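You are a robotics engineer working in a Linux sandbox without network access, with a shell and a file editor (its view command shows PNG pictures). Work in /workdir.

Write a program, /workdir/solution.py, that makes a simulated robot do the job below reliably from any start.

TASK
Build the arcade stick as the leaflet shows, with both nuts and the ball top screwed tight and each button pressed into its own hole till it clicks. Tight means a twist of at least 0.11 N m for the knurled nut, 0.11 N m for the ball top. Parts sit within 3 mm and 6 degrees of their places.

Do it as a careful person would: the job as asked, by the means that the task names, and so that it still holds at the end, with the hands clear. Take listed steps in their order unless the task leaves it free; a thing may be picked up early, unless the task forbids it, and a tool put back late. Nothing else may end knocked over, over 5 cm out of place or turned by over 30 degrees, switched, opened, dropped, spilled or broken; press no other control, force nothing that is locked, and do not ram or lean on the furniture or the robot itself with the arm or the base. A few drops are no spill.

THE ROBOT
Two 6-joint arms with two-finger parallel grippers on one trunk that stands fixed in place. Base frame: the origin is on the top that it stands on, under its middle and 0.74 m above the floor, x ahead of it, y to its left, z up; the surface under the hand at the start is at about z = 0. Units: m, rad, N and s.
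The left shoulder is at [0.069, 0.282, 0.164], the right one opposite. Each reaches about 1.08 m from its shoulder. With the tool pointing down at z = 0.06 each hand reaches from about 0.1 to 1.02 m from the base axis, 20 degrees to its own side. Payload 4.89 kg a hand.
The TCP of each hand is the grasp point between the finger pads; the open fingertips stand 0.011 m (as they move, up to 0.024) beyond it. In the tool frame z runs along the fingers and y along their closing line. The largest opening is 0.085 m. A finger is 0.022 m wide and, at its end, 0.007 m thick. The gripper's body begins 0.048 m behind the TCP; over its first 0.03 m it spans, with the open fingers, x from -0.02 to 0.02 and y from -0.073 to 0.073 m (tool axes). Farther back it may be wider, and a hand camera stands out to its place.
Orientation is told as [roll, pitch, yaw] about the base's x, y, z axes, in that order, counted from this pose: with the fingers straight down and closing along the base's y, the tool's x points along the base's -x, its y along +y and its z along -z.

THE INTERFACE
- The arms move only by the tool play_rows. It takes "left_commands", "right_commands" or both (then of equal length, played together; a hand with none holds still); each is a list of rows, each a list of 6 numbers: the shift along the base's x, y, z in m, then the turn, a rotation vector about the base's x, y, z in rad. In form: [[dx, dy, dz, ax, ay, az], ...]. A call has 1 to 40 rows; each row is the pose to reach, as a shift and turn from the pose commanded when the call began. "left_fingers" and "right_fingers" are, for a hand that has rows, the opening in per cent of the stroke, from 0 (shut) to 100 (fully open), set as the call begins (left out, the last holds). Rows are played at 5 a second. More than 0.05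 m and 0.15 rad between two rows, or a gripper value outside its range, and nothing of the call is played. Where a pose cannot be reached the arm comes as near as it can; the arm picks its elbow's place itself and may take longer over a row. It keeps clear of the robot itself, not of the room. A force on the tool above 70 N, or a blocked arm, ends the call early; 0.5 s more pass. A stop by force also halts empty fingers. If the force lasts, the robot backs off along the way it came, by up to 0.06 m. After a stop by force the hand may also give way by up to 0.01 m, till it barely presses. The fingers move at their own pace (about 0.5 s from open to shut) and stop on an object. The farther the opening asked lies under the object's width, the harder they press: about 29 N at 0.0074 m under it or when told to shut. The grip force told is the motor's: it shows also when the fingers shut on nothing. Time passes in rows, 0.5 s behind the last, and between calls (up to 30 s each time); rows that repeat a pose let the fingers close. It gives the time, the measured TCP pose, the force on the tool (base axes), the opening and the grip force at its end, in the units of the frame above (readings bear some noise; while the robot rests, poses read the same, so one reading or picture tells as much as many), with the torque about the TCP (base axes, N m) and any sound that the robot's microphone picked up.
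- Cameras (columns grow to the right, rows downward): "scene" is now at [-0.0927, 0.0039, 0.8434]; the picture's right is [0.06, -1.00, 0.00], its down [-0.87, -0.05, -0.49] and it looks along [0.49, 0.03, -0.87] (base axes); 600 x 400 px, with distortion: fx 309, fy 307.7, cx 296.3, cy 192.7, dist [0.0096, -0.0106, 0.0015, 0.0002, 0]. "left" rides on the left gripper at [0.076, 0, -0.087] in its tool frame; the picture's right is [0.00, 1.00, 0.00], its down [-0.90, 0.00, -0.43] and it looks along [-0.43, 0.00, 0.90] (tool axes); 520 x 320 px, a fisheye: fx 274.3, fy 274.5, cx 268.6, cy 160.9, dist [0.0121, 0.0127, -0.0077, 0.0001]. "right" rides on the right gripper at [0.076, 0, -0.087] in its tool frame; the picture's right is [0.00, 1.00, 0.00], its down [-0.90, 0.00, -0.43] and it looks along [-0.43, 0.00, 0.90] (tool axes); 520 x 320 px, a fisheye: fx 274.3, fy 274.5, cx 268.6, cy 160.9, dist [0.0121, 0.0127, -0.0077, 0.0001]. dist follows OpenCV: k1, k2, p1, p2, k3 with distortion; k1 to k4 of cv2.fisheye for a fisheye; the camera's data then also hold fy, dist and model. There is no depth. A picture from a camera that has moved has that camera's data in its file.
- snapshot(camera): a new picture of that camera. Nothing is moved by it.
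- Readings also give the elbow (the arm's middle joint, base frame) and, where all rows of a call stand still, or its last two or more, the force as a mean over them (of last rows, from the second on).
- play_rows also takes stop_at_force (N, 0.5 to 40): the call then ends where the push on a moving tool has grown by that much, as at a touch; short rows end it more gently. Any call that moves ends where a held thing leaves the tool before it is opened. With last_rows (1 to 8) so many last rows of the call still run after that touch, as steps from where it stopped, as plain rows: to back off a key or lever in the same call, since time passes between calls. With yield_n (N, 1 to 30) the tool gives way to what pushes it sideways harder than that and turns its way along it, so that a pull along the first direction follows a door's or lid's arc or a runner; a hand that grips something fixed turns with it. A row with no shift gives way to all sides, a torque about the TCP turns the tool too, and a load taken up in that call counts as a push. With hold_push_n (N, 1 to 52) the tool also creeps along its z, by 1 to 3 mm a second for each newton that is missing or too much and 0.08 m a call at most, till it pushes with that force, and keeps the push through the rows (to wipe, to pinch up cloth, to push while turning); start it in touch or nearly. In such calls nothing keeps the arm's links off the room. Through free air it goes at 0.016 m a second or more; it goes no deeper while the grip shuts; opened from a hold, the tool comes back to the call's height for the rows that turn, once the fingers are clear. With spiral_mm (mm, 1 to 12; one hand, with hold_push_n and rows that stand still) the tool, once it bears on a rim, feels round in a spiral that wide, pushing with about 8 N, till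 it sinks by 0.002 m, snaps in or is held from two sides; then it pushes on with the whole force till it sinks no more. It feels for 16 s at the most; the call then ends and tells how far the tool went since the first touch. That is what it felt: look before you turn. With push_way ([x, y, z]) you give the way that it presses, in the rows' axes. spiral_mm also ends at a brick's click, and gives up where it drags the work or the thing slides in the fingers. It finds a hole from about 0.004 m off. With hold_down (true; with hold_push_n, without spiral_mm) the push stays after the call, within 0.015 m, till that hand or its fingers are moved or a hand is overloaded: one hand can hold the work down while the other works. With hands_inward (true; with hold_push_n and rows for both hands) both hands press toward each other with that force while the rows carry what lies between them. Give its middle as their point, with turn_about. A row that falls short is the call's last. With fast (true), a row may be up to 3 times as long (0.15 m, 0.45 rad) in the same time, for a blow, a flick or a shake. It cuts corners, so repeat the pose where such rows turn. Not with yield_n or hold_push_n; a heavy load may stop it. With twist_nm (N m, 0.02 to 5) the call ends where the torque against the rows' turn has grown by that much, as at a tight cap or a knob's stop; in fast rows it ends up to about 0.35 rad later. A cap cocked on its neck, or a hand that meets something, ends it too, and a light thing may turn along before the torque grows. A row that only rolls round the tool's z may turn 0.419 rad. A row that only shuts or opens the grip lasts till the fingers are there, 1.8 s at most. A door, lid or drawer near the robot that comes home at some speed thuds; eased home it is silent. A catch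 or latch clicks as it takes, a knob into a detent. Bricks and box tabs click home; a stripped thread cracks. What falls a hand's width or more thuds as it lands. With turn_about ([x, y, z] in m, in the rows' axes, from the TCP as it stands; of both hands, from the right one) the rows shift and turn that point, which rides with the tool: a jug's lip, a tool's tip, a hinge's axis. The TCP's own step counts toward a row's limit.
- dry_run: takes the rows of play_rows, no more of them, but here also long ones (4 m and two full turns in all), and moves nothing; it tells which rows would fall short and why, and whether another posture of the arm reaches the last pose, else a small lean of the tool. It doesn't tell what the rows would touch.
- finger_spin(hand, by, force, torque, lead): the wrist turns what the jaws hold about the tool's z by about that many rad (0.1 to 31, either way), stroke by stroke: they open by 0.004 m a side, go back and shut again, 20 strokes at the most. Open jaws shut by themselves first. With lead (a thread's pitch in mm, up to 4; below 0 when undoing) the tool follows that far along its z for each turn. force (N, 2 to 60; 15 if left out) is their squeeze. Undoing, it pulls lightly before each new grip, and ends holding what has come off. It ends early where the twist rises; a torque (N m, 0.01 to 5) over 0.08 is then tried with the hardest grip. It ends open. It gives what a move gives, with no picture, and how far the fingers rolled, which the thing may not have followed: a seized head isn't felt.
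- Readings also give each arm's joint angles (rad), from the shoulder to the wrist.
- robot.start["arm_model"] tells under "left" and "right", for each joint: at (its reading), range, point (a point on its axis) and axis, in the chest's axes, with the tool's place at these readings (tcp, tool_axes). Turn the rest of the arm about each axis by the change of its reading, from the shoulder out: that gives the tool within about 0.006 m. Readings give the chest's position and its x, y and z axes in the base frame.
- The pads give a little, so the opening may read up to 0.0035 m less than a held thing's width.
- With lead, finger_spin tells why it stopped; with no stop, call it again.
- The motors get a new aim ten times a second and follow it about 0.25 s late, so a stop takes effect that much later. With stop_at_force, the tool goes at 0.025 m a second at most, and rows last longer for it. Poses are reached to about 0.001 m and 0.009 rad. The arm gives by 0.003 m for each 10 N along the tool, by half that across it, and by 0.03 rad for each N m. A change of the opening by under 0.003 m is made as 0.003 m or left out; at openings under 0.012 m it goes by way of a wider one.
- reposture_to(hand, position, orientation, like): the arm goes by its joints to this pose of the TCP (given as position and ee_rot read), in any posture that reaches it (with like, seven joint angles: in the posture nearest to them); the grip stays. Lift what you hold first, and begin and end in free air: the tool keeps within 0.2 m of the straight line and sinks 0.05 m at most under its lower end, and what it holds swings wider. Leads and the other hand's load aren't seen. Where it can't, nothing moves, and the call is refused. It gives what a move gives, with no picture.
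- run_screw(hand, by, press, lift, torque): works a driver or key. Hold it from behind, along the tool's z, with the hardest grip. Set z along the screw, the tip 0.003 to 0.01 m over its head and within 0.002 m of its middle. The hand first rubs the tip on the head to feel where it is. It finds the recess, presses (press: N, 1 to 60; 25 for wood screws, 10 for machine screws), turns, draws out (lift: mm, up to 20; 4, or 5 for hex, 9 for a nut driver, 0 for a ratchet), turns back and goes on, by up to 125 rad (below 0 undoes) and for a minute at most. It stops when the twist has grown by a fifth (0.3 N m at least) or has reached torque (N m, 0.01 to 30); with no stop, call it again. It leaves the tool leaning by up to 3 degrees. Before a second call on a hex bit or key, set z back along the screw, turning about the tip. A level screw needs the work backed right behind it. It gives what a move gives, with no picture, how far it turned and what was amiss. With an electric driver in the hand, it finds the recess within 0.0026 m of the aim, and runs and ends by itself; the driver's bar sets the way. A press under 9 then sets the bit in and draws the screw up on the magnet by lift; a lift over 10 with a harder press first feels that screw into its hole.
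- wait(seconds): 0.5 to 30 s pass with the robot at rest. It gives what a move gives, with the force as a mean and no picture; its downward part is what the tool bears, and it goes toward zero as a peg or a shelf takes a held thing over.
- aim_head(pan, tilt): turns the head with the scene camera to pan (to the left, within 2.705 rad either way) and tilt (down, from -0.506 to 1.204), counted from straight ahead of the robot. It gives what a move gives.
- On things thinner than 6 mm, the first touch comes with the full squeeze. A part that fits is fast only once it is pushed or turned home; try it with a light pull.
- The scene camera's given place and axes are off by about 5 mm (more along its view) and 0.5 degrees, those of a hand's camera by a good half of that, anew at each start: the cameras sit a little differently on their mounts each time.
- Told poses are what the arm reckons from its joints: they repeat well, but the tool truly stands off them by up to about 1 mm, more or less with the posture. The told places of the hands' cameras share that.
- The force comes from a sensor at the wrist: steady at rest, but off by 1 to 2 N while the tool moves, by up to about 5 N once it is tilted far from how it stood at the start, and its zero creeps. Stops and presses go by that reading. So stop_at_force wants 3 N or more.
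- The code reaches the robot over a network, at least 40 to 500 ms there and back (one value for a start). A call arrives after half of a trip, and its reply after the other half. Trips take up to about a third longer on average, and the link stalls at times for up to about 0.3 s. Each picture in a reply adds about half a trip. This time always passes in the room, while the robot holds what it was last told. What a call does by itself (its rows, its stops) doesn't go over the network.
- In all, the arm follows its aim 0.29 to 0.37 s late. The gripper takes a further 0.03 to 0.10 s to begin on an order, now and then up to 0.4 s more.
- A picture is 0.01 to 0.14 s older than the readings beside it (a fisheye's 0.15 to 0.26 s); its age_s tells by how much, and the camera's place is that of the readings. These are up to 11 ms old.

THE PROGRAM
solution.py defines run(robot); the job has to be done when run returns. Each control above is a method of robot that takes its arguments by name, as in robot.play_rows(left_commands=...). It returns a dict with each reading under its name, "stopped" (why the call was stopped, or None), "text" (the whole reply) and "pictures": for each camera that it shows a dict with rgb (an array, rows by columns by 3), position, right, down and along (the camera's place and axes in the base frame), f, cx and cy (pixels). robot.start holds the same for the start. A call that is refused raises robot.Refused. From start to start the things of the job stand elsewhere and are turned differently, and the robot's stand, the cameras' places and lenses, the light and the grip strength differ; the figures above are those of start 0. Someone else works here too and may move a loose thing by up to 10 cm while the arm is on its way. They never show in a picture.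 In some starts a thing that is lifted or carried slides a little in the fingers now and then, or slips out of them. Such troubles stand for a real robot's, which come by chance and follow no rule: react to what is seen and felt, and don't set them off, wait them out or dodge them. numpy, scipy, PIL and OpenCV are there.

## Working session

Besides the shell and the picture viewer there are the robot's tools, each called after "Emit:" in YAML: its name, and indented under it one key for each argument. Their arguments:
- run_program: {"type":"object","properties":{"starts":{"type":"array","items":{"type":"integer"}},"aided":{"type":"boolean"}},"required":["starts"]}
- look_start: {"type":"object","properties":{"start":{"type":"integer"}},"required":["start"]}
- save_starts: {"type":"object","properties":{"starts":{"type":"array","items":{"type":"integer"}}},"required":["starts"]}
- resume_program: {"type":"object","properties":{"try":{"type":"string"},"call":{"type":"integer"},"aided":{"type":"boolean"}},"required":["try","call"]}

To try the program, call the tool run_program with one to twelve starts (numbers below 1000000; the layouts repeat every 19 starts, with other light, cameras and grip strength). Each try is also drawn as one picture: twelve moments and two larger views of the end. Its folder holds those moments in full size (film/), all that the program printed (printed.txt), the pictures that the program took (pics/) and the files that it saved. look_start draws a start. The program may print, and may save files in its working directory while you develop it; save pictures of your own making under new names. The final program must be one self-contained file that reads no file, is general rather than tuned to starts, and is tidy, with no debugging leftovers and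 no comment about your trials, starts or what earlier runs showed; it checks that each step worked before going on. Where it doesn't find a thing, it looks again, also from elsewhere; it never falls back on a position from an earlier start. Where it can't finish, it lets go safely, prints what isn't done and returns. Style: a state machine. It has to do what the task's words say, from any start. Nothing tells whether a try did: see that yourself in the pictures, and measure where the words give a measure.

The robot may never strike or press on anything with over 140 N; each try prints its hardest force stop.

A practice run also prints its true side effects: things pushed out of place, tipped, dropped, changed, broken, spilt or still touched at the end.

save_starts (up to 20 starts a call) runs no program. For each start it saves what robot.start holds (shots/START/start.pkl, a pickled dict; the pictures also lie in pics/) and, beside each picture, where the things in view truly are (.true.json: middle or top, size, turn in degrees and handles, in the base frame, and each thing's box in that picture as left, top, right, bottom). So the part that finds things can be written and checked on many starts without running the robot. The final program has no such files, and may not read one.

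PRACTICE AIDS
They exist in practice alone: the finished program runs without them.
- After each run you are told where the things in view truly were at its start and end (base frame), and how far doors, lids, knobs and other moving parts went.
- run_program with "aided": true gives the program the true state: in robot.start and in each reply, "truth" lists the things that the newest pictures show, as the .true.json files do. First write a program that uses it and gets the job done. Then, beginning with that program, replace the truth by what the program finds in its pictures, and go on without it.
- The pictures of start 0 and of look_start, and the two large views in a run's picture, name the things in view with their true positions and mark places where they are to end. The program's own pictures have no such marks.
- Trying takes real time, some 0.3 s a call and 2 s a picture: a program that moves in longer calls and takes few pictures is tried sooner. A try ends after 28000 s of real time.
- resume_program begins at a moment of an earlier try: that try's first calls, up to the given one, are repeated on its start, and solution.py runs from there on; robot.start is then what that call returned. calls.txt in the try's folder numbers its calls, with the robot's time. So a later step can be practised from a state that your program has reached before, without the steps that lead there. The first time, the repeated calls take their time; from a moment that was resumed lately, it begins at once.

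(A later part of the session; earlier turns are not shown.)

```bash
cd /workdir; cat dev/s5_plan.py; cat dev/s9_dev.py; cat /tmp/hole.py
```

```text
# ---------------------------------------------------------------- planning

Pose = namedtuple("Pose", "cost position attitude opening")

# How far the hand may lean over the bench with its camera on the upper side, and on the lower one.
LEAN_UP, LEAN_DOWN = math.radians(62), math.radians(40)
APPROACH = 0.06


def is_square(held):
    """Whether a part lies along the hand's axis, in the middle of the pads."""
    return held.axes[2, 2] > 0.997 and abs(held.middle[0]) < 2 * MM


def is_endwise(held):
    """Whether a toppled part is held by its two ends."""
    return held.kind is not BALL and abs(held.axes[1, 2]) > 0.7


def on_pedestal(seen):
    return seen.kind is WASHER and seen.axes[2, 2] > 0.96 and abs(seen.middle[2] - WASHER.foot - TRAY.pedestal[2]) < MM


def lies_flat(seen):
    """Whether this is the washer, lying where the fingertips cannot get down beside it."""
    return seen.kind is WASHER and seen.axes[2, 2] > 0.96 and not on_pedestal(seen)


def crowding(reliefs, points):
    """A cost for the nearness of these points to the relief, given as widened more and more."""
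    depths = [(height_at(relief, points) - points[..., 2]).max() for relief in reliefs]
    return 8.0 * (depths[0] > 0) + 300 * max(depths[0], 0) + 1.0 * (depths[1] > 0) + 0.3 * (depths[2] > 0)


def swept(position, attitude, opening):
    """The hand's points on its way to the pose along its own axis."""
    backs = np.array([0.0, 0.008, 0.02, 0.04, APPROACH])[:, None, None] * UP
    return position + (hand_points(opening) + backs) @ attitude.T


def rightings(held):
    """Leans of the hand that stand the held part more or less upright. Each has a cost for what tilt is left
    and for how far the part would fall, and the TCP's height over the floor at the touch."""
    twist = turn_vector(upright_axes(held.axes[:, 2]).T)
    full, hand = np.linalg.norm(twist), hand_points(held.kind.width)
    limit = LEAN_DOWN + (LEAN_UP - LEAN_DOWN) * max(0.0, unit(twist)[1])
    leans = {min(full, limit + more) for more in (0.03, -0.15, -0.4)} if not is_endwise(held) else set()
    for lean in sorted(leans | {0.0}):
        attitude = turn(unit(twist) * lean)
        part, lowest = (blocks_of(held)[0] @ attitude[2]).min(), (hand @ attitude[2]).min()
        cost = 6.0 * (full - lean) + 400 * max(0.0, part - lowest - 2 * MM)
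        yield cost, attitude, -min(part + 3 * MM, lowest - 0.7 * MM)


class Planner:
    """Chooses grasps, places to set a part down, and ways between them."""

    def __init__(self, room, arms):
        self.room, self.arms = room, arms

    def reliefs(self, without=None):
        relief = self.room.relief(without)
        return [widened(relief, margin * MM) for margin in (2, 4, 8)]

    def home(self, arm):
        """Where the hand waits: beside the case, with the arm well clear of the room."""
        places = [at_height(self.room.tray.middle + [ahead, 0.29 * arm.side, 0.0], 0.24) for ahead in (0.05, 0.09, 0.01)]
        return min(places, key=lambda place: sum(self.room.overreach(arm.links(place + shift, np.eye(3)))
                                                 for shift in circle(0.015, 0.0, 4)))

    def intrusion(self, arm, position, attitude):
        """How far the arm in this pose comes too near the room, the other arm or where it once met something."""
        other = self.arms[arm is self.arms[0]]
        mine, theirs = arm.spheres(position, attitude), other.spheres(other.aim, other.aim_attitude)
        gaps = np.linalg.norm(mine[0][:, None] - theirs[0], axis=-1) - mine[1][:, None] - theirs[1]
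        wrist = position + HAND_LENGTH * attitude[:, 2]
        return max(self.room.overreach(arm.links(position, attitude)), 0.015 - gaps.min(),
                   *(0.025 - np.linalg.norm(wrist - bump) for bump in arm.bumps))

    def allows(self, arm, position, attitude, approach=0.0):
        return all(abs(arm.roll(place, attitude)) < ROLL_LIMIT and self.intrusion(arm, place, attitude) == 0
                   for place in [position, position + approach * attitude[:, 2]][:1 + bool(approach)])

    def route(self, arm, position, attitude, opening=None, onward=None):
        """The lowest clear way to the pose from which the hand can go `onward`, or None."""
        relief, points = widened(self.room.relief(), 0.008), arm.points(opening)
        start, refusals = (arm.aim, arm.aim_attitude), 0
        allowed = self.intrusion(arm, *start) + 0.005

        def is_clear(pose):
            hand = pose[0] + points @ pose[1].T
            return (height_at(relief, hand) < hand[:, 2] - 0.008).all()

        for hub, height in itertools.product((False, True), (0.0, 0.10, 0.125, 0.15, 0.18, 0.24)):
            stops = [(at_height(arm.aim, max(height, arm.aim[2])), arm.aim_attitude)]
            stops += [(at_height(self.home(arm), max(height, 0.15)), np.eye(3))] * hub
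            stops += [(at_height(position, max(height, position[2])), attitude), (position, attitude)]
            legs = [arm.line(*stop, start=last) for last, stop in zip([start] + stops, stops)]
            poses = [pose for leg in legs for pose in leg + leg[-1:] * (len(leg) > 1)]
            if (refusals > hub or not all(is_clear(pose) for leg in legs[1:] for pose in leg)
                    or any(self.intrusion(arm, *pose) > allowed for pose in poses)):
                continue
            if arm.can(poses, [] if onward is None else arm.line(onward, attitude, start=stops[-1])):
                return poses
            refusals = hub + 1
        return None

    def best(self, arm, poses):
        """The cheapest pose that the arm can come up to along the hand's axis, with the way to its approach."""
        poses, failed = list(poses), 0
        relief = widened(self.room.relief(), 0.008)
        costs = np.array([pose.cost for pose in poses])
        wrists = np.array([pose.position + HAND_LENGTH * pose.attitude[:, 2] for pose in poses])
        while failed < 16 and np.isfinite(costs).any():
            index = costs.argmin()
            pose, costs[index] = poses[index], np.inf
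            if not self.allows(arm, pose.position, pose.attitude, APPROACH):
                continue
            for approach in (APPROACH, 0.09, 0.12):
                before = pose.position + approach * pose.attitude[:, 2]
                hand = before + arm.points(pose.opening) @ pose.attitude.T
                if (height_at(relief, hand) < hand[:, 2] - 0.008).all():
                    way = self.route(arm, before, pose.attitude, pose.opening, pose.position)
                    if way:
                        return pose, way
                    break
            costs += 0.8 * (np.linalg.norm(wrists - wrists[index], axis=1) < 0.03)
            failed += 1
        arm.bumps.clear()
        raise Trouble(f"no way for the {arm.hand} arm")

    def effort(self, arm, position, attitude):
        roll = arm.roll(position, attitude)
        return 0.08 * abs(roll) + 0.05 * abs(roll - arm.roll(arm.aim, arm.aim_attitude))

    def grasps(self, arm, seen, shun=None):
        """Ways to take the part: straight down if it stands, else leaning toward its top so as to right it;
        a toppled one that is hemmed in can be fetched by its ends."""
        kind, axis = seen.kind, seen.axes[:, 2]
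        reliefs, lean = self.reliefs(seen), angle_between(axis, UP)
        floor = max(seen.middle[2] - kind.rest(axis), PANEL_Z * self.room.over_case(seen.middle))
        floor -= 0.004 * on_pedestal(seen)
        toward = math.atan2(axis[1], axis[0])
        if kind is LEVER:
            yaws = math.atan2(*seen.axes[1::-1, 0]) + np.array([0.5, -0.5]) * math.pi
        elif 0.3 < lean < 2.9 and kind is not BALL:
            yaws = toward + np.arange(0, 4, 1 if 1.2 < lean < 1.9 else 2) * math.pi / 2
        else:
            yaws = toward + np.radians(np.arange(0, 360, 10))
        reach = kind.reach if lean < 0.3 else min(kind.reach, 0.5 * kind.radius)
        tilts = [17, 45, -17] if lies_flat(seen) else [0] if on_pedestal(seen) else [0, 17, 30, 40, 50, 60, -17, -30, -40]
        for yaw, tilt in itertools.product(yaws, np.radians(tilts)):
            attitude = leaning(yaw, tilt)
            ahead, back = attitude[:, 0], attitude[:, 2]
            endwise = is_endwise(seen._replace(axes=attitude.T @ seen.axes))
            target, width = (seen.middle, 2 * kind.foot + 3 * MM) if endwise else (seen.middle + kind.level * axis, kind.width)
            if not self.allows(arm, target + 0.02 * back, attitude):
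                continue
            effort = self.effort(arm, target, attitude) + 0.5 * abs(tilt)
            effort += 0.0 if shun is None else 4.0 * abs(attitude[:, 1] @ shun)
            lowest = floor + (0.4 if kind is WASHER else 1.5) * MM + 0.011 * abs(ahead[2])
            slides = [-10.5 * np.sign(tilt)] if lies_flat(seen) else [0] if kind is BALL else [0, 4, -4, 7, -7]
            for slide in np.array(slides) * MM:
                depth = min(reach, (target[2] + slide * ahead[2] - lowest) / back[2])
                position = target + slide * ahead + (tip_depth(width) - depth) * back
                held = seen._replace(middle=(seen.middle - position) @ attitude, axes=attitude.T @ seen.axes)
                cost = effort + 120 * abs(slide) + 1500 * max(0.0, min(reach, 3 * MM) - depth)
                cost += 2.0 * (tilt != 0 or not is_square(held)) + min(way[0] for way in rightings(held))
                shut = position + hand_points(width) @ attitude.T
                for gap, dearer in ((0.010, 0.0), (0.005, 0.4)) if depth > 0 else ():
                    points = np.vstack([shut, *swept(position, attitude, width + gap)])
                    yield Pose(cost + dearer + crowding(reliefs, points), position, attitude, width + gap)

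    def free_spots(self, arm, count=8):
        """Points on the tray's floor, open to the hand from straight above, and how far each is from everything."""
        level = np.abs(self.room.relief() - TRAY.floor) < MM
        room = cv2.distanceTransform(level.astype(np.uint8), cv2.DIST_L2, 5) * CELL
        room *= arm.side * (CELLS[..., 1] - self.room.tray.middle[1]) > -0.03
        spots = []
        while len(spots) < count and room.any():
            cell = np.unravel_index(room.argmax(), room.shape)
            if all(self.allows(arm, CELLS[cell] + shift, np.eye(3)) for shift in (0.03 * UP, *circle(0.008, 0.12, 4))):
                spots.append((CELLS[cell] + TRAY.floor * UP, float(room[cell])))
                room *= np.linalg.norm(CELLS - CELLS[cell], axis=-1) > 0.03
            room *= np.linalg.norm(CELLS - CELLS[cell], axis=-1) > 0.01
        return spots

    def set_downs(self, arm, used):
        """Ways to set the held part on a free spot, as nearly upright as may be; spots often `used` count less."""
        held, reliefs = arm.held, self.reliefs()
        opening = max(held.kind.width, arm.width - 0.002) + 0.008
        for (spot, room), (cost, lean, height) in itertools.product(self.free_spots(arm), rightings(held)):
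            cost += 60 * max(0.0, held.kind.radius + 0.03 - room) + 10 * (room < held.kind.radius + 0.004)
            cost += 0.7 * max(0, sum(apart(spot, old) < 0.02 for old in used) - 1)
            for yaw in np.radians(np.arange(0, 360, 15)):
                attitude = yawed(yaw) @ lean
                position = at_height(spot - attitude @ held.middle, spot[2] + height)
                load = position + (blocks_of(held)[0] @ attitude.T + 0.006 * UP)
                points = np.vstack([*swept(position, attitude, opening), load])
                yield Pose(cost + self.effort(arm, position, attitude) + crowding(reliefs, points),
                           position, attitude, opening)


# ---- dev logging
import pickle, time, traceback
np.set_printoptions(precision=1, suppress=True, linewidth=200)
OPT = dict(nospin=False, stop=None, first=0, drop={}, rdrop=(), seed=0)
#OPT
LAST = ['']
_print = print
def print(*a, **k):
    if 'file' in k: return _print(*a, **k)
    LAST[0] = ' '.join(map(str, a)); LAST.append(1)
    if len(LAST) < 7 or not ':' in LAST[0] or LAST[0].startswith('Not'): _print(LAST[0][:90])
class Dev(Job):
    def __init__(self, robot):
        self.log, self.state, self.dropped = [], '', set()
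        self.out = open('log.txt', 'w')
        super().__init__(robot)
        self.rng = np.random.default_rng([OPT['seed'], int(abs(robot.start['left_position'][0] * 1e4)), int(robot.start['pictures']['scene']['rgb'].sum())])
    def say(self, *a): print(*a, file=self.out, flush=True)
    def truth(self, seen):
        T = [t for t in self.reply.get('truth') or [] if seen.kind.name.split()[0] in t['name'].split() and ('button' in t['name']) == ('button' in seen.kind.name)]
        if not T: return None, None
        t = min(T, key=lambda t: np.linalg.norm(seen.middle - t['centre']))
        return np.array(t['centre']) - UP * (0.0043 if seen.kind is LEVER else 0.0012 if seen.kind is BALL and t['tilt'] < 10 else 0.001 if 'button' in t['name'] else 0), t
    def show(self, seen, base=None):
        m, t = self.truth(base or seen)
        return '%s %s ax %s s%.2f' % (seen.kind.name, seen.middle / MM, np.round(seen.axes[:, 2] * 100).astype(int), seen.score) + ('' if t is None else ' err %s tilt %s' % (((base or seen).middle - m) / MM, t['tilt']))
    def call(self, name, **kw):
        super().call(name, **kw)
        extra = [x for x in self.reply['text'].split('\n') if x and not x.startswith(('left', 'right', 'chest', 'head', 'time', 'stops so', 'truth'))]
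        if name == 'finger_spin': extra = ['%s rolled %s' % ([e[:60] for e in extra if 'stopped' in e or 'heard' in e], self.reply['fingers rolled'])]
        text = '; '.join(extra)
        for a, b in (("the force on the tool changed by as much as was asked; the commanded pose now lies on the row's line, as far along as the tool got", "touch"), ('; the commanded pose is now the measured one', ''), ('stopped in ', ''), (' tool went since the first touch', ''), ('it sank and bears again, or is held from two sides', 'sank/held')): text = text.replace(a, b)
        if extra and name != 'snapshot':
            h = self.arm.hand
            self.say('   ', text[:200], 'z %.1f w %.1f F' % (self.reply[h + '_position'][2] / MM, self.reply[h + '_width'] / MM), np.array(self.reply[h + '_contact_force']))
        if name == 'snapshot' and kw['camera'] != 'scene':
            cam = kw['camera']; a = self.arms[cam == 'right']
            self.log.append(dict(tag=self.state, kind=self.steps[0].kind.name if self.steps else '', hand=cam, pic=self.pictures[cam], pos=a.position, att=a.attitude, w=a.width, mount=a.mount, truth=self.reply.get('truth'), left=len(self.steps),
                held=[(b.hand, b.position, b.attitude, b.held.middle, b.held.axes) for b in self.arms if b.held], case=self.room and self.room.case, tray=self.room and self.room.tray[1:3], t=self.reply['time']))
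    def examine(self, lead):
        seen = super().examine(lead)
        if seen is None: self.say('%d p%d refuted' % (N[0], len(self.log)), self.show(lead))
        return seen
    def advance(self, state):
        self.state = n = state.__name__; pr = self.progress; tr = pr.troubles; t0 = time.process_time()
        if n == 'find' and OPT['first'] and len(self.steps) == len(STEPS): self.steps = [STEPS[i] for i in OPT['first']]
        if n == 'screw' and OPT['nospin']:
            pr.fast, pr.turned, state = True, 37, self.release
        if n == OPT['stop']: return None
        key = (n, STEPS.index(self.step) if False else [i for i, s in enumerate(STEPS) if s is self.step][0]) if self.steps else None
        if key in OPT['drop'] and key not in self.dropped:
            self.dropped.add(key); a = self.arm; off = OPT['drop'][key]
            def drop():
                if off is not None: self.go(a, a.aim + np.array(off) * MM, a.aim_attitude, rises=5)
                held = a.held; a.set_fingers(held.kind.width + 0.006); a.move(a.aim + 0.03 * UP); a.set_fingers(0.0); raise Trouble('TEST DROP at %s' % (a.position / MM))
            state = drop
        if key and key[0] == 'carry' and key[1] in OPT['rdrop'] and key not in self.dropped:
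            self.dropped.add(key); a = self.arm
            def rdrop():
                att = self.working_attitude(); way = None
                for rise in range(7):
                    way = way or self.planner.route(a, self.over_spot(self.step.entry + 20 + 15 * rise) - att @ a.held.middle, att)
                k = int(self.rng.integers(0, max(1, int(len(way) * 0.8)))); w = a.held.kind.width + 0.012
                if k: a.play(way[:k])
                a.play(way[k:k + 4], w); a.sync(); a.move(a.aim + 0.03 * UP); a.set_fingers(0.0); raise Trouble('TEST DROP at %s' % (way[k][0] / MM))
            state = rdrop
        nxt = super().advance(state); a = self.arm; info = ''
        try:
            if pr.troubles > tr: info = 'TROUBLE ' + LAST[0].split(':', 1)[-1][:110]
            elif n == 'calibrate': info = 'mount %s case %s' % (a.mount * 1000, self.room.case * 1000)
            elif n == 'survey': info = 'tray %s ' % (self.room.tray.middle / MM) + ' '.join('%s%.2f' % (s.kind.name[:3], s.score) for s in self.room.loose)
            elif n == 'find' and nxt in (self.pick, self.judge): info = self.show(pr.target)
            elif n == 'pick': info = 'w %.1f tilt %.0f held %s' % (a.width / MM, math.degrees(angle_between(a.attitude[:, 2], UP)), a.held.middle / MM)
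            elif n == 'carry': now = a.load_seen(); info = 'w %.1f dx %.1f ' % (a.width / MM, (now.middle - a.held.middle)[0] / MM) + self.show(now, a.to_base(a.held)) + ' SLID' * (nxt == self.set_down)
            elif n == 'inspect': info = '%s ' % pr.hole_seen + self.show(a.held, a.to_base(a.held))
            elif n == 'judge' and nxt != self.next_step: info = nxt.__name__
            elif n == 'insert': info = 'z %.1f' % (a.position[2] / MM)
            elif n == 'set_down': info = 'at %s tilt %.0f' % (pr.last_place / MM, math.degrees(angle_between(a.attitude[:, 2], UP)))
            elif n == 'verify': info = nxt.__name__ + ('' if self.step.hole or not pr.target else ' ' + self.show(pr.target) + ' off %s turned %.0f' % ((pr.target.middle - self.over_spot(self.step.seat)) / MM, pr.turned))
        except Exception: info = traceback.format_exc()[-200:]
        if info or n in ('press', 'finish'): self.say('%d t%.0f p%d c%.0f %s' % (N[0], self.reply['time'], len(self.log), time.process_time() - t0, n), info)
        return nxt
N = [0]
class Counted:
    def __init__(self, robot): self._r = robot
    def __getattr__(self, k):
        v = getattr(self._r, k)
        if k in ('start', 'Refused'): return v
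        def f(**kw):
            N[0] += 1; return v(**kw)
        return f
def run(robot):
    job = Dev(Counted(robot))
    try: job.run()
    finally: pickle.dump(job.log, open('data.pkl', 'wb'))
import sys; __name__='x'
exec(open('/workdir/dev/t2.py').read())
B=pickle.load(open('/tmp/balls.pkl','rb'))
def view_of(o):
    v=View(o['pic'],o['mount'])
    for side in (1,-1): v.mask(o['pos']+finger_points(o['w'],side)@o['att'].T)
    return v
def hole2(view, middle, pads):
    toward = unit(view.eye - middle)
    grid = np.arange(-40, 41) * math.radians(2.0)
    turns = np.stack(np.broadcast_arrays(grid[:, None], grid[None, :], 0.0), -1).reshape(-1, 3)
    frames = upright_axes(toward) @ turn(turns[np.linalg.norm(turns, axis=1) < 1.2])
    def shade(radius):
        ring = unit(circle(radius, 17 * MM, 12))
        pixels = view.pixels(middle + 17 * MM * np.einsum("kij,nj->kni", frames, ring))
        rgb = sample(view.rgb, pixels)
        return np.log(rgb + [8, 25, 25]) @ [0.7, 0.25, 0.25], tint(rgb, "red") * view.shows(pixels)
    around, red = shade(5 * MM)
    inner = np.hstack([shade(1 * MM)[0], shade(2.2 * MM)[0]])
    depth = (np.percentile(around, 10, axis=1) - inner.mean(1)) * (red.mean(1) > 0.6) * (np.abs(frames[:, :, 2] @ pads) < 0.72)
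    best = depth > depth.max() - 0.1 * abs(depth.max()) - 1e-9
    best &= angle_between(frames[:, :, 2], frames[depth.argmax(), :, 2]) < 0.2
    return unit(frames[best, :, 2].mean(0)), float(depth.max())
def crop(o,w,txt,n=130):
    v=view_of(o); p=v.pixels(o['m']); r=17.3*MM/np.linalg.norm(o['m']-v.eye)*274*1.25; k=int(2*r)
    im=cv2.resize(cv2.getRectSubPix(o['pic']['rgb'],(k,k),tuple(map(float,p))),(n,n),interpolation=cv2.INTER_CUBIC)
    q=(v.pixels(o['m']+17*MM*w)-p)*n/k+n/2; cv2.circle(im,tuple(map(int,q)),16,(0,255,0),1)
    cv2.putText(im,txt,(2,10),0,0.36,(255,255,0),1); return im
if len(sys.argv)>1:
  for o in B:
    v=view_of(o); o['old']=ball_hole(v,o['m']); o['new']=hole2(v,o['m'],o['hatt'][:,1]*(o['tag']=='inspect'))
  pickle.dump(B,open('/tmp/balls.pkl','wb'))
  a=np.array([[o['old'][1],o['new'][1]] for o in B if o['s']>.35])
  e=[-1,0,.05,.1,.15,.2,.25,.3,.35,.4,.5,.6,3]
  print(e); print(np.histogram2d(a[:,0],a[:,1],[e,e])[0].astype(int))
  S=sorted([o for o in B if o['s']>.35 and (.07<o['new'][1]<.5 or o['old'][1]>.25 and o['new'][1]<.3) and o['r'][:3] not in ('014','015','016')],key=lambda o:-o['new'][1])[:60]
  mont([crop(o,o['new'][0],'%.2f %.2f %s'%(o['new'][1],o['old'][1],o['tag'][0])) for o in S],10,'/tmp/a.png'); print(len(S))
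```

```bash
cd /workdir; cat dev/s2_parts.py
```

```text
# ---------------------------------------------------------------- parts and how they look

Sighting = namedtuple("Sighting", "kind middle axes score")

# Per colour: the mix of red, green and blue in which its edges are sought, and its hues (degrees).
COLOURS = {"red": ((1, -0.5, -0.5), (-14, 9)), "orange": ((1, -0.2, -0.8), (11, 32)),
           "yellow": ((0.5, 0.5, -1), (36, 64)), "brass": ((0.6, 0.4, -1), (28, 64)),
           "green": ((-0.7, 1, -0.3), (105, 158)), "teal": ((-1, 0.5, 0.5), (163, 198)),
           "blue": ((-0.6, -0.4, 1), (208, 245)), "white": ((0.2, 0.2, 0.6), None),
           "black": ((-0.33, -0.33, -0.33), None), "grey": ((0.33, 0.33, 0.33), None)}


def tint(rgb, colour):
    """How much each pixel is of this colour: 0 to 1 for a hue, a logarithm for black and white."""
    mix, hues = COLOURS[colour]
    if hues is None:
        return np.sign(mix[0]) * np.log(rgb @ np.abs(mix) + 15)
    hue, saturation, value = cv2.split(cv2.cvtColor(rgb, cv2.COLOR_RGB2HSV))
    within = (hues[1] - hues[0]) / 2 - np.abs(wrap(hue - sum(hues) / 2, 360))
    return np.clip(within / 4 + 0.5, 0, 1) * np.clip((saturation * value / (value + 12) - 0.28) / 0.15, 0, 1)


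def loop_outline(view, points, order, keep=True, count=48):
    """Evenly spread points of a closed line, with their outward normals in the picture."""
    pixels, following = view.pixels(points), np.roll(order, -1)
    sides = pixels[following] - pixels[order]
    lengths = np.linalg.norm(sides, axis=1) * keep + 1e-9
    marks = (np.arange(count) + 0.5) / count * lengths.sum()
    side = np.searchsorted(lengths.cumsum(), marks)
    share = ((lengths.cumsum()[side] - marks) / lengths[side])[:, None]
    normals = unit(sides[side, ::-1] * [1, -1])
    normals *= np.sign(((pixels[order[side]] - pixels.mean(0)) * normals).sum())
    return points[order[side]] * share + points[following[side]] * (1 - share), normals


def rectangle(half_x, half_y, z):
    """Points along a rectangle, and for each whether the side that begins there is clear of the corners."""
    corners = np.array([[half_x, half_y, z], [-half_x, half_y, z], [-half_x, -half_y, z], [half_x, -half_y, z]])
    points = np.vstack([np.linspace(a + 0.006 * unit(b - a), b - 0.006 * unit(b - a), 16)
                        for a, b in zip(corners, np.roll(corners, -1, 0))])
    return points, np.arange(64) % 16 < 15


class Round:
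    """A kind of round part. In mm: its cylinders (radius, from, to) over its foot, its width between the
    pads, the level at which they hold it, how far the fingertips reach past that, and the radius of a bore
    that shows dark. `tilts` are those, in degrees, at which it rests when it has toppled."""

    span = 0.014

    def __init__(self, name, colour, steps, width, level, reach, tilts=(), bore=0):
        steps = np.array(steps) * MM
        self.name, self.colour, self.tilts, self.bore = name, colour, np.radians(tilts), bore * MM
        self.radius, self.foot = steps[:, 0].max(), steps[:, 2].max() / 2
        self.width, self.level, self.reach = width * MM, level * MM - self.foot, reach * MM
        self.points = np.vstack([circle(step[0], z - self.foot) for step in steps for z in step[1:]])
        self.steps = np.arange(len(self.points)) // 80
        self.blocks = [self.points]

    def rest(self, axis):
        """How high the middle lies over the floor."""
        return -(self.points @ upright_axes(axis)[2]).min()

    def outline(self, view, middle, axes):
        """Points on the edges that the view should show, their normals and the sense of each edge."""
        points = middle + self.points @ axes.T
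        order = cv2.convexHull(view.pixels(points).astype(np.float32), returnPoints=False)[:, 0]
        loops = [loop_outline(view, points, order, self.steps[order] == self.steps[np.roll(order, -1)])]
        facing = unit(view.eye - middle) @ axes[:, 2]
        if self.bore and abs(facing) > 0.5:
            mouth = circle(self.bore, math.copysign(self.foot, facing))
            loops.append(loop_outline(view, middle + mouth @ axes.T, np.arange(40), count=20))
        points, normals = (np.vstack(part) for part in zip(*loops))
        return points, normals, np.where(np.arange(len(points)) < 48, 1.0, -1.0)


class Ball(Round):
    """The ball top; it stands on a small flat around its threaded hole."""

    def __init__(self):
        super().__init__("ball top", "red", [(17.3, 0, 30.4)], 34.2, 15.2, 10)
        self.points = np.vstack([circle(self.radius * math.cos(a), self.radius * math.sin(a))
                                 for a in np.linspace(-1.5, 1.5, 21)])
        self.steps, self.blocks = np.zeros(len(self.points)), [self.points]

    def rest(self, axis):
        return self.foot if axis[2] > 0.9 else 17 * MM


class Lever:
    """The lever unit; its middle is that of its plate's top, and the plate's holes lie along its y."""

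    name, colour, half = "lever unit", "grey", np.array([0.028, 0.050])
    span, radius, foot, tip, width, level, reach = 0.045, 0.030, 0.032, 0.0415, 0.0088, 0.015, 0.012
    points = np.vstack([rectangle(*half, 0.0)[0], rectangle(0.022, 0.022, -foot)[0]])
    blocks, tilts = [points, circle(0.0045, tip)], ()

    def rest(self, axis):
        return self.foot

    def outline(self, view, middle, axes):
        points, keep = rectangle(*self.half, 0.0)
        loops = [loop_outline(view, middle + points @ axes.T, np.arange(64), keep)]
        for reach in (-STUD_REACH, STUD_REACH):
            points = middle + (circle(3 * MM, 0.0) + [0.0, reach, 0.0]) @ axes.T
            loops.append(loop_outline(view, points, np.arange(40), count=12))
        return (*(np.vstack(part) for part in zip(*loops)), np.r_[np.zeros(48), -np.ones(24)])


class Tray:
    """The tray, seen by the inner edge of its dark rim; its long side lies along its y."""

    colour, half, floor, rim, rim_width = "grey", np.array([0.150, 0.360]), 0.0052, 0.0115, 0.0045
    pedestal = np.array([0.010, 0.300, 0.017])
    pegs = ((0.010, 0.300, 0.011, 0.017), (0.010, 0.300, 0.006, 0.022),
            (-0.070, 0.305, 0.004, 0.018), (0.094, 0.300, 0.007, 0.018))

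    def outline(self, view, middle, axes):
        inner = self.half - self.rim_width
        points, keep = rectangle(*inner, self.floor)
        eye = (view.eye - middle) @ axes
        points[((np.abs(points[:, :2]) >= inner) & (eye[:2] / points[:, :2] > 1)).any(1), 2] = self.rim
        points, normals = loop_outline(view, middle + points @ axes.T, np.arange(64), keep, 160)
        return points, normals, np.ones(160)


class Pads:
    """The wide open fingertips as their own hand's camera sees them: three edges of each, from the TCP."""

    colour = "black"
    edges = np.array([[(-9.6, 43.5, -10.2), (-9.6, 47.5, -10.2)], [(-6, 42.4, -10.2), (6, 42.4, -10.2)],
                      [(10.6, 42.6, -3), (10.6, 42.6, 12)]]) * MM

    def outline(self, view, middle, axes):
        lines = []
        for side, ends in itertools.product((1, -1), self.edges):
            points = middle + (np.linspace(*ends, 8) * [1, side, 1]) @ axes.T
            pixels = view.pixels(points) - view.pixels(middle + axes @ [0.0, side * 43 * MM, -3 * MM])
            normal = unit(pixels[-1] - pixels[0])[::-1] * [1, -1]
            lines.append((points, np.tile(normal * np.sign(pixels[0] @ normal), (8, 1))))
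        return (*(np.vstack(part) for part in zip(*lines)), np.ones(48))


TRAY, LEVER, BALL, PADS = Tray(), Lever(), Ball(), Pads()
NUT = Round("knurled nut", "brass", [(4.7, 0, 5), (7.5, 5, 12.3)], 15.8, 8.5, 5.5, (55, 90, 180), 2.1)
COVER = Round("shaft cover", "black", [(6.1, 0, 30.4)], 12.7, 22, 5, (90,))
WASHER = Round("dust washer", "black", [(18.8, 0, 2)], 37.7, 1, 4.5, (35,))
BUTTONS = {name: Round(f"{name} button", name, [(13.5, 0, 20.3), (16.6, 20.3, 22.2), (12.4, 22.2, 26)],
                       33.1, 21, 4, (81, 180)) for name in HOLES if name != "start"}
BUTTONS["start"] = Round("start button", "black", [(10.8, 0, 20.2), (13.5, 20.2, 22.2), (9.5, 22.2, 26)],
                         27.1, 21, 4, (82, 180))


def freedom(shift, twist=(0, 0, 0), axes=np.eye(3)):
    """The moves that a fit may make: rows of shift (mm) and twist (degrees) along the given axes."""
    moves = np.kron(np.eye(2), axes.T) * np.r_[np.array(shift) * MM, np.radians(twist)][:, None]
    return moves[moves.any(1)]


def find_edges(view, colour, pixels, normals, signs, span):
    """How far along each normal the edge lies and how clear it is. Sign 0 takes an edge of either sense."""
    offsets = np.arange(-span - 3.5, span + 3.6, 0.5)
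    along = normals[:, ::-1] * [0.6, -0.6]
    lines = pixels[:, None] + offsets[None, :, None] * normals[:, None]
    rgb = sum(sample(view.rgb, lines + k * along[:, None]) for k in (-1, 0, 1)) / 3
    profile = rgb @ np.array(COLOURS[colour][0])
    fall = profile[:, :-4] - profile[:, 4:]
    fall = np.where(signs[:, None] == 0, 2.5 * np.abs(fall), signs[:, None] * fall)
    best = 5 + np.argmax(fall[:, 5:-5] * (1 - 0.4 * (offsets[7:-7] / span) ** 2), 1)
    rows = np.arange(len(best))
    inner, before, peak, after, outer = (fall[rows, best + k] for k in (-5, -1, 0, 1, 5))
    fine = np.clip(0.25 * (before - after) / np.minimum(before - 2 * peak + after, -1e-6), -0.5, 0.5)
    contrast = (peak - np.maximum(inner + outer, 0) / 2) / (rgb[rows, best + 2].max(1) + 20)
    return offsets[best + 2] + fine, np.clip((contrast - 0.04) / 0.10, 0, 1)


def fit(kind, views, middle, axes, moves, spans=(5, 3, 2, 2)):
    """Moves a part's outline onto the edges in the views. The score is the share of it that agrees."""
    total = np.zeros(len(moves))
    for span in spans:
        slopes, misses, weights, shown = [], [], [], []
        for view in views:
            points, normals, signs = kind.outline(view, middle, axes)
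            pixels = view.pixels(points)
            miss, clear = find_edges(view, kind.colour, pixels, normals, signs, span)
            slope = ((view.pixels(points[:, None] + 1e-5 * np.eye(3)) - pixels[:, None]) * normals[:, None]).sum(2) / 1e-5
            slopes.append(np.hstack([slope, np.cross(points - middle, slope)]) @ moves.T)
            shown.append(view.shows(pixels))
            misses.append(miss)
            weights.append(clear * shown[-1])
        slopes, misses, weights, shown = (np.concatenate(part) for part in (slopes, misses, weights, shown))
        step = np.zeros(len(moves))
        for _ in range(5):
            pull = slopes.T * weights / (1 + ((misses - slopes @ step) / (0.3 * span)) ** 2)
            step = np.linalg.solve(pull @ slopes + np.eye(len(moves)), pull @ misses - total)
        total += step
        middle, axes = middle + (step @ moves)[:3], turn((step @ moves)[3:]) @ axes
    agreeing = weights * np.exp(-((misses - slopes @ step) / 0.9) ** 2)
    return Sighting(kind, middle, axes, agreeing.sum() / max(shown.sum(), 0.7 * len(shown)))


def centred_mount(pictures, mount, attitude):
    """The camera's mounting error, amended so that the fingers are seen to close on the hand's axis."""
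    told, view = View(pictures[-1]), View(pictures[-1], mount)
    view.rgb = np.max([picture["rgb"] for picture in pictures], axis=0).astype(np.float32)
    pads = fit(PADS, [view], told.eye - attitude @ CAMERA_AT, attitude, freedom((3, 3, 3)), (6, 4, 2, 2))
    aside = (pads.middle - told.eye) @ told.axes[:, 0]
    return mount - np.eye(6)[0] * aside * (pads.score > 0.4 and abs(aside) < 1.5 * MM)


def blobs(image, sigma):
    """The strength of round bright spots of about this size (pixels); ridges and edges give none."""
    smooth = cv2.GaussianBlur(image.astype(np.float32), (0, 0), sigma)
    xx, yy, xy = (cv2.Sobel(smooth, cv2.CV_32F, *order) / 4 for order in ((2, 0), (0, 2), (1, 1)))
    return -sigma ** 2 * ((xx + yy) / 2 + np.hypot((xx - yy) / 2, xy))


def peaks(image, reach, least, count):
    """Rows and columns of the highest local maxima."""
    rows, columns = np.nonzero((image > least) & (image >= cv2.dilate(image, np.ones((2 * reach + 1,) * 2))))
    best = np.argsort(-image[rows, columns])[:count]
    return list(zip(rows[best], columns[best]))


def search_tray(view):
    """The tray's pose in a far view, by the dark line of its rim."""
    step = 3 * MM
    flat, points, _ = view.plan_view(view.grey(), [0.4, 0.0, TRAY.rim], (0.45, 0.7), step)
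    lines = np.minimum(cv2.morphologyEx(np.log(flat + 15), cv2.MORPH_BLACKHAT, np.ones((7, 7))), 0.5)
    best = (-1.0, None, None)
    for yaw in np.radians(np.arange(-15, 15.1, 1.0)):
        corners = (TRAY.half - TRAY.rim_width / 2) * [[1, 1], [-1, 1], [-1, -1], [1, -1]] @ yawed(yaw)[:2, :2].T
        pattern = np.zeros((171, 281), np.float32)
        cv2.polylines(pattern, [(corners[:, ::-1] / step + [140, 85]).round().astype(np.int32)], True, 1.0)
        score = cv2.matchTemplate(cv2.blur(lines, (2, 2), anchor=(0, 0)), pattern / pattern.sum(), cv2.TM_CCORR)
        row, column = np.unravel_index(score.argmax(), score.shape)
        if score[row, column] > best[0]:
            best = (score[row, column], at_height(points[row + 85, column + 140], 0.0), yawed(yaw))
    return fit(TRAY, [view], best[1], best[2], freedom((5, 5, 0), (0, 0, 2)), (2, 2))


def ball_hole(view, middle):
    """The direction from the ball's middle to its threaded hole, if this view shows it, and how clearly."""
    toward = unit(view.eye - middle)
    grid = np.arange(-40, 41) * math.radians(2.0)
    turns = np.stack(np.broadcast_arrays(grid[:, None], grid[None, :], 0.0), -1).reshape(-1, 3)
    frames = upright_axes(toward) @ turn(turns[np.linalg.norm(turns, axis=1) < 1.2])

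    def redness(radius):
        ring = unit(circle(radius, 17 * MM, 12))
        pixels = view.pixels(middle + 17 * MM * np.einsum("kij,nj->kni", frames, ring))
        rgb = sample(view.rgb, pixels)
        return np.log(rgb[..., 0] + 8), tint(rgb, "red") * view.shows(pixels)

    around, red = redness(5 * MM)
    inner = np.hstack([redness(1 * MM)[0], redness(2.2 * MM)[0]])
    depth = (np.percentile(around, 25, axis=1) - inner.mean(1)) * (red.mean(1) > 0.6)
    best = depth > depth.max() - 0.1 * abs(depth.max()) - 1e-9
    best &= angle_between(frames[:, :, 2], frames[depth.argmax(), :, 2]) < 0.2
    return unit(frames[best, :, 2].mean(0)), float(depth.max())
```

```bash
cd /workdir; cat dev/s3_room.py
```

```text
# ---------------------------------------------------------------- the workplace

CELL = 2 * MM
CORNER = np.array([-0.10, -0.80])
CELLS = np.stack(np.broadcast_arrays(CORNER[0] + CELL * np.arange(480)[:, None],
                                     CORNER[1] + CELL * np.arange(800)[None, :], 0.0), -1)

# Measured from the tray's middle: what bounds the bench, and the leaflet that leans on the back wall.
BENCH_HALF, BACK_WALL = 0.59, 0.35
LEAFLET_FOOT, LEAFLET_HALF, LEAFLET_SLOPE, LEAFLET_TOP = 0.155, 0.215, 1.98, 0.27
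# Where the axes of the arm's links may go, clear of the rack on the left and of the sill on the right.
LINK_LEFT, LINK_RIGHT, LINK_AHEAD, LINK_RADIUS = 0.525, -0.51, 0.28, 0.065


def height_at(relief, points):
    cells = np.clip(np.round((points[..., :2] - CORNER) / CELL).astype(int), 0, np.array(relief.shape) - 1)
    return relief[cells[..., 0], cells[..., 1]]


def built_up(relief, blocks):
    """The relief with upright blocks on it, each as wide and as high as its points."""
    layer = np.zeros_like(relief)
    for points in sorted(blocks, key=lambda points: points[:, 2].max()):
        corners = cv2.convexHull(((points[:, 1::-1] - CORNER[::-1]) / CELL * 16).astype(np.int32))
        cv2.fillConvexPoly(layer, corners, float(points[:, 2].max()), shift=4)
    return np.maximum(relief, layer)


def widened(relief, margin):
    size = 2 * round(margin / CELL) + 1
    return cv2.dilate(relief, cv2.getStructuringElement(cv2.MORPH_ELLIPSE, (size, size)))


def blocks_of(sighting):
    return [sighting.middle + block @ sighting.axes.T for block in sighting.kind.blocks]


def apart(first, second):
    return float(np.linalg.norm((first - second)[:2]))


class Room:
    """What is known of the bench: the tray, the case with what is on it, the cloth and the loose parts."""

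    def __init__(self, tray, case, bases):
        self.case, self.bases = case, bases
        self.fitted, self.filled, self.loose = [], set(), []
        self.mislaid = None
        self.cloth = np.zeros(CELLS.shape[:2], np.uint8)
        self.set_tray(tray)

    def set_tray(self, tray):
        self.tray = tray
        x, y = np.moveaxis(((CELLS - tray.middle) @ tray.axes)[..., :2], -1, 0)
        within = np.minimum(TRAY.half[0] - np.abs(x), TRAY.half[1] - np.abs(y))
        self.floor = np.where(within > 0, TRAY.floor, 0.0).astype(np.float32)
        ground = np.where((within > 0) & (within < TRAY.rim_width), TRAY.rim, self.floor)
        x, y = np.moveaxis((CELLS - tray.middle)[..., :2], -1, 0)
        leaflet = np.clip((x - LEAFLET_FOOT) * LEAFLET_SLOPE + 0.02, 0, LEAFLET_TOP)
        ground = np.where((np.abs(y) < LEAFLET_HALF) & (x > LEAFLET_FOOT), leaflet, ground)
        ground = np.where((np.abs(y) > BENCH_HALF) | (x > BACK_WALL), 2.0, ground)
        posts = [tray.middle + tray.axes @ [px, py, 0.0] + circle(radius, top) for px, py, radius, top in TRAY.pegs]
        posts += [at_height(base, 0.0) + circle(0.078, 0.22) for base in self.bases] + [circle(0.05, 0.22)]
        self.ground = built_up(ground.astype(np.float32), posts)

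    def on_case(self, local):
        """A point given over the panel, in the case's axes."""
        return placed(self.case, local[:2], local[2])

    def fixed_relief(self):
        """The height everywhere of all but the loose things."""
        blocks = [placed(self.case, CASE_HALF * [[1, 1], [-1, 1], [-1, -1], [1, -1]])]
        blocks += [self.on_case([*(WELL + [0, reach]), 0]) + circle(2 * MM, STUD_HEIGHT)
                   for reach in (-STUD_REACH, STUD_REACH)]
        for kind, local in self.fitted:
            blocks += blocks_of(Sighting(kind, self.on_case(local), yawed(self.case[3]), 1.0))
        return built_up(self.ground, blocks)

    def relief(self, without=None):
        """The height everywhere of everything, but for what was seen where the sighting `without` is."""
        folds = cv2.distanceTransform(self.cloth, cv2.DIST_L2, 3) * CELL
        relief = np.maximum(self.fixed_relief(), np.minimum(0.055, folds + 0.006 * self.cloth))
        others = [seen for seen in self.loose if seen.score > 0.45
                  and (without is None or apart(seen.middle, without.middle) > without.kind.span)]
        return built_up(relief, [block for seen in others for block in blocks_of(seen)])

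    def overreach(self, links):
        """How far the arm's links lie beyond the space that is free for them."""
        if links is None:
            return 1.0
        local = links[1:] - self.tray.middle
        x, y, z = local.T
        slope = unit(np.array([1.0, 0.0, LEAFLET_SLOPE]))
        up = np.clip((local - [LEAFLET_FOOT, 0, 0]) @ slope, 0, LEAFLET_TOP / slope[2])
        nearest = up[:, None] * slope + np.column_stack([x * 0 + LEAFLET_FOOT, y.clip(-LEAFLET_HALF, LEAFLET_HALF), z * 0])
        return max(0.0, y.max() - LINK_LEFT, LINK_RIGHT - y.min(), x.max() - LINK_AHEAD, 0.09 - z.min(),
                   LINK_RADIUS - np.linalg.norm(local - nearest, axis=1).min())

    def over_case(self, point):
        return bool((np.abs(localised(self.case, point)) < CASE_HALF).all())

    def hole_at(self, point):
        """The name of the empty hole under this point, if there is one."""
        return next((name for name in HOLES if name not in self.filled
                     and np.linalg.norm(localised(self.case, point) - hole(name)) < 0.007), None)

    def supports(self, kind, point):
        """The heights of what a part at this point may rest on."""
        if self.over_case(point):
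            sunk = [PANEL_Z - 0.019] if kind in BUTTONS.values() and self.hole_at(point) else []
            return [PANEL_Z, PANEL_Z + (-0.022 if kind is LEVER else 0.0025)] + sunk
        heights = [float(height_at(self.floor, point))]
        if kind is WASHER and apart(point, self.tray.middle + self.tray.axes @ TRAY.pedestal) < 0.02:
            return [TRAY.pedestal[2]] + heights
        near = height_at(self.ground, point + circle(0.004, 0.0))
        return heights + [TRAY.rim] * bool(np.isclose(near, TRAY.rim).any())

    # -- looking

    def recognise(self, kind, views, guess, thorough):
        """The best fit among the ways in which the part may rest about here."""
        sight = unit(guess.middle - views[-1].eye)
        ways = [guess.axes if kind in (LEVER, BALL) else np.eye(3)]
        for tilt in kind.tilts if thorough else ():
            ways += [leaning(yaw, tilt) for yaw in np.radians(np.arange(0, 360, 30 if tilt < 3 else 360))]
        fits = []
        for floor, axes in itertools.product(self.supports(kind, guess.middle), ways):
            middle = guess.middle + sight * (floor + kind.rest(axes[:, 2]) - guess.middle[2]) / sight[2]
            turning = kind is LEVER or abs(axes[2, 2]) < 0.9 and kind is not BALL
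            moves = freedom((5, 5, 2 * (kind is BALL and len(views) > 1)), (0, 0, 10 * turning))
            seen = fit(kind, views, middle, axes, moves, (7, 4, 2, 2))
            fits.append((seen.score + 0.06 * (axes[2, 2] > 0.9), len(fits), seen))
        return max(fits)[2]

    def identify(self, lead, views, kinds, least):
        """The part as near views show it, or None if they show nothing or another of these kinds."""
        guess = self.recognise(lead.kind, views[-1:], lead, False)
        rivals = [self.recognise(kind, views, start, True) for kind in set(kinds) if kind.colour == lead.kind.colour
                  for start in (lead, guess)]
        seen = max(rivals, key=lambda seen: seen.score)
        if seen.score < 0.55 and lead.kind is self.mislaid and len(lead.kind.tilts):
            for yaw, tilt in itertools.product(np.radians(np.arange(0, 360, 45)), np.radians([30, 65, 115, 150][:2 if lead.kind is WASHER else 4])):
                propped = fit(lead.kind, views, seen.middle, leaning(yaw, tilt), freedom((5, 5, 5), (15, 15, 15)), (7, 4, 3, 2, 2))
                rivals.append(propped._replace(score=propped.score - 0.1))
            seen = max(rivals, key=lambda seen: seen.score)
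        fair = seen.kind is lead.kind and seen.score > least and any(has_colour(view, seen) for view in views)
        return seen if fair else None

    def on_spot(self, view, kind, seat, most):
        """The part if the view shows it at its seat or up to `most` over it, else None."""
        moves = freedom((1, 1, 0), (0, 0, 1)) if kind is LEVER else freedom((0.4, 0.4, 3))
        fits = [fit(kind, [view], seat + rise * UP, yawed(self.case[3]), moves, (4, 3, 2))
                for rise in np.arange(0, most + MM, 3.2 * MM)]
        fits = [seen for seen in fits if apart(seen.middle, seat) < 2 * MM and seen.middle[2] > seat[2] - 5 * MM
                and seen.score > 0.45 and has_colour(view, seen)]
        return max(fits, key=lambda seen: seen.score - 3 * (seen.middle[2] - seat[2]), default=None)

    def notice(self, view, kinds):
        """Notes the parts of these kinds that the view shows, and where the cloth lies."""
        middle = view.eye + np.clip(view.on_plane(view.centre, 0.0) - view.eye, -0.2, 0.2)
        flat, _, pixels = view.plan_view(view.rgb, at_height(middle, 0.02), (0.3, 0.3), 1.5 * MM)
        fixed = self.fixed_relief()

        def open_spots(kind, strength, least, count, rise):
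            """The strongest spots, at this height over the bench or, for a mislaid part, over the case."""
            spots = []
            for peak in peaks(strength * view.shows(pixels), 6, least, 80):
                high = view.on_plane(pixels[peak], PANEL_Z + rise)
                spots.append(high if kind is self.mislaid and self.over_case(high)
                             else view.on_plane(pixels[peak], TRAY.floor + rise))
            return [spot for spot in spots if self.is_open(view, kind, spot, fixed)][:count]

        self.loose = [self.seen_again(view, old) if self.is_open(view, old.kind, old.middle, fixed) else old
                      for old in self.loose]
        self.loose = [seen for seen in self.loose if seen.score > 0.3]
        for kind in sorted(set(kinds) - {LEVER}, key=lambda kind: kind.name):
            strength = blobs(tint(flat, kind.colour), min(kind.radius, 0.014) * 0.7 / (1.5 * MM))
            for spot in open_spots(kind, strength, 0.035, 10 if kind is self.mislaid else 5, max(kind.foot, 0.008)):
                guess = Sighting(kind, spot, np.eye(3), 0.0)
                seen = self.recognise(kind, [view], guess, False)
                self.note(view, seen if seen.score > 0.65 else self.recognise(kind, [view], guess, True), fixed)
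        if LEVER in kinds:
            holes = open_spots(LEVER, blobs(tint(flat, "black"), 1.5), 0.06, 25, LEVER.foot)
            for first, second in itertools.combinations(holes, 2):
                if abs(np.linalg.norm(first - second) - 2 * STUD_REACH) < 0.005:
                    axes = yawed(math.atan2(*(first - second)[1::-1]) + math.pi / 2)
                    guess = Sighting(LEVER, (first + second) / 2, axes, 0.0)
                    self.note(view, self.recognise(LEVER, [view], guess, False), fixed)
        self.note_cloth(view)

    def seen_again(self, view, old):
        """The sighting, weighed with what this view shows there."""
        if view.shows(view.pixels(old.middle + old.kind.points[::7] @ old.axes.T)).mean() < 0.8:
            return old
        new = fit(old.kind, [view], old.middle, old.axes, freedom((3, 3, 0), (0, 0, 3)), (5, 3, 2))
        score = new.score * has_colour(view, new)
        return (new if score > 0.6 else old)._replace(score=(old.score + score) / 2)

    def is_open(self, view, kind, point, fixed):
        """Whether such a part may lie at this point, and the view reaches it past all that is fixed."""
        if self.over_case(point):
            behind = view.on_plane(view.pixels(point), PANEL_Z)
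            if kind is not self.mislaid or kind.colour == "black" and self.hole_at(behind):
                return False
            point = at_height(point, max(point[2], PANEL_Z))
        sight = point + (view.eye - point) * np.linspace(0, 0.8, 30)[:, None]
        return bool(np.linalg.norm(view.eye - point) < 0.45 and point[0] > CORNER[0]
                    and (height_at(fixed, sight) < sight[:, 2] + 0.004).all())

    def note(self, view, seen, fixed):
        """Keeps a fair sighting, unless as good a one is known there."""
        same = [old for old in self.loose if old.kind is seen.kind and apart(old.middle, seen.middle) < 0.014]
        least = 0.4 if seen.axes[2, 2] > 0.9 or seen.kind is self.mislaid else 0.5
        if (seen.score > max([least] + [old.score + 0.2 for old in same]) and has_colour(view, seen)
                and self.is_open(view, seen.kind, seen.middle, fixed)):
            self.forget(seen.middle, seen.kind)
            self.loose.append(seen._replace(score=0.9 * seen.score))

    def forget(self, point, kind=None):
        self.loose = [old for old in self.loose if apart(old.middle, point) >= 0.014 or kind not in (None, old.kind)]

    def note_cloth(self, view):
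        pixels = view.pixels(CELLS + 0.008 * UP)
        rgb = sample(view.rgb, pixels)
        steep = np.linalg.norm(CELLS[..., :2] - view.eye[:2], axis=-1) < 0.8 * view.eye[2]
        shown = steep & view.shows(pixels) & (tint(rgb, "red") < 0.5)
        self.cloth[shown] = tint(rgb, "teal")[shown] > 0.3
        self.cloth = cv2.morphologyEx(self.cloth, cv2.MORPH_OPEN, np.ones((3, 3)))

    def leads(self, kind):
        """The sightings of this kind, the most trustworthy first."""
        def trust(seen):
            rivals = [old.score for old in self.loose if apart(old.middle, seen.middle) < 0.014]
            return 2 * seen.score - max(rivals)

        return sorted((seen for seen in self.loose if seen.kind is kind), key=trust, reverse=True)


def shows_colour(view, colour, point):
    """Whether a button of this colour fills the hole under the point."""
    rgb = sample(view.rgb, view.pixels(point + circle(0.007, 0.0)))
    if colour == "white":
        return bool(np.median(rgb.min(1)) > 0.4 * np.percentile(view.rgb.min(2), 85))
    return bool(tint(rgb[None], colour).mean() > 0.5)


def has_colour(view, seen):
    """Whether the inside of the outline has the part's colour."""
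    if seen.kind is LEVER:
        return True
    points, _, _ = seen.kind.outline(view, seen.middle, seen.axes)
    pixels = view.pixels(points[:48])
    rings = pixels.mean(0) + (pixels - pixels.mean(0)) * np.array([0.45, 0.6, 0.75, 1.35])[:, None, None]
    rgb = sample(view.rgb, rings)
    shade = tint(rgb, seen.kind.colour)
    if COLOURS[seen.kind.colour][1]:
        return shade[:3].mean() > 0.5
    colourful = np.median(np.ptp(rgb[:3], axis=-1) / (rgb[:3].max(-1) + 20))
    return colourful < 0.2 and np.mean(np.median(shade[:3], axis=0) > shade[3] + 0.12) > 0.55
```

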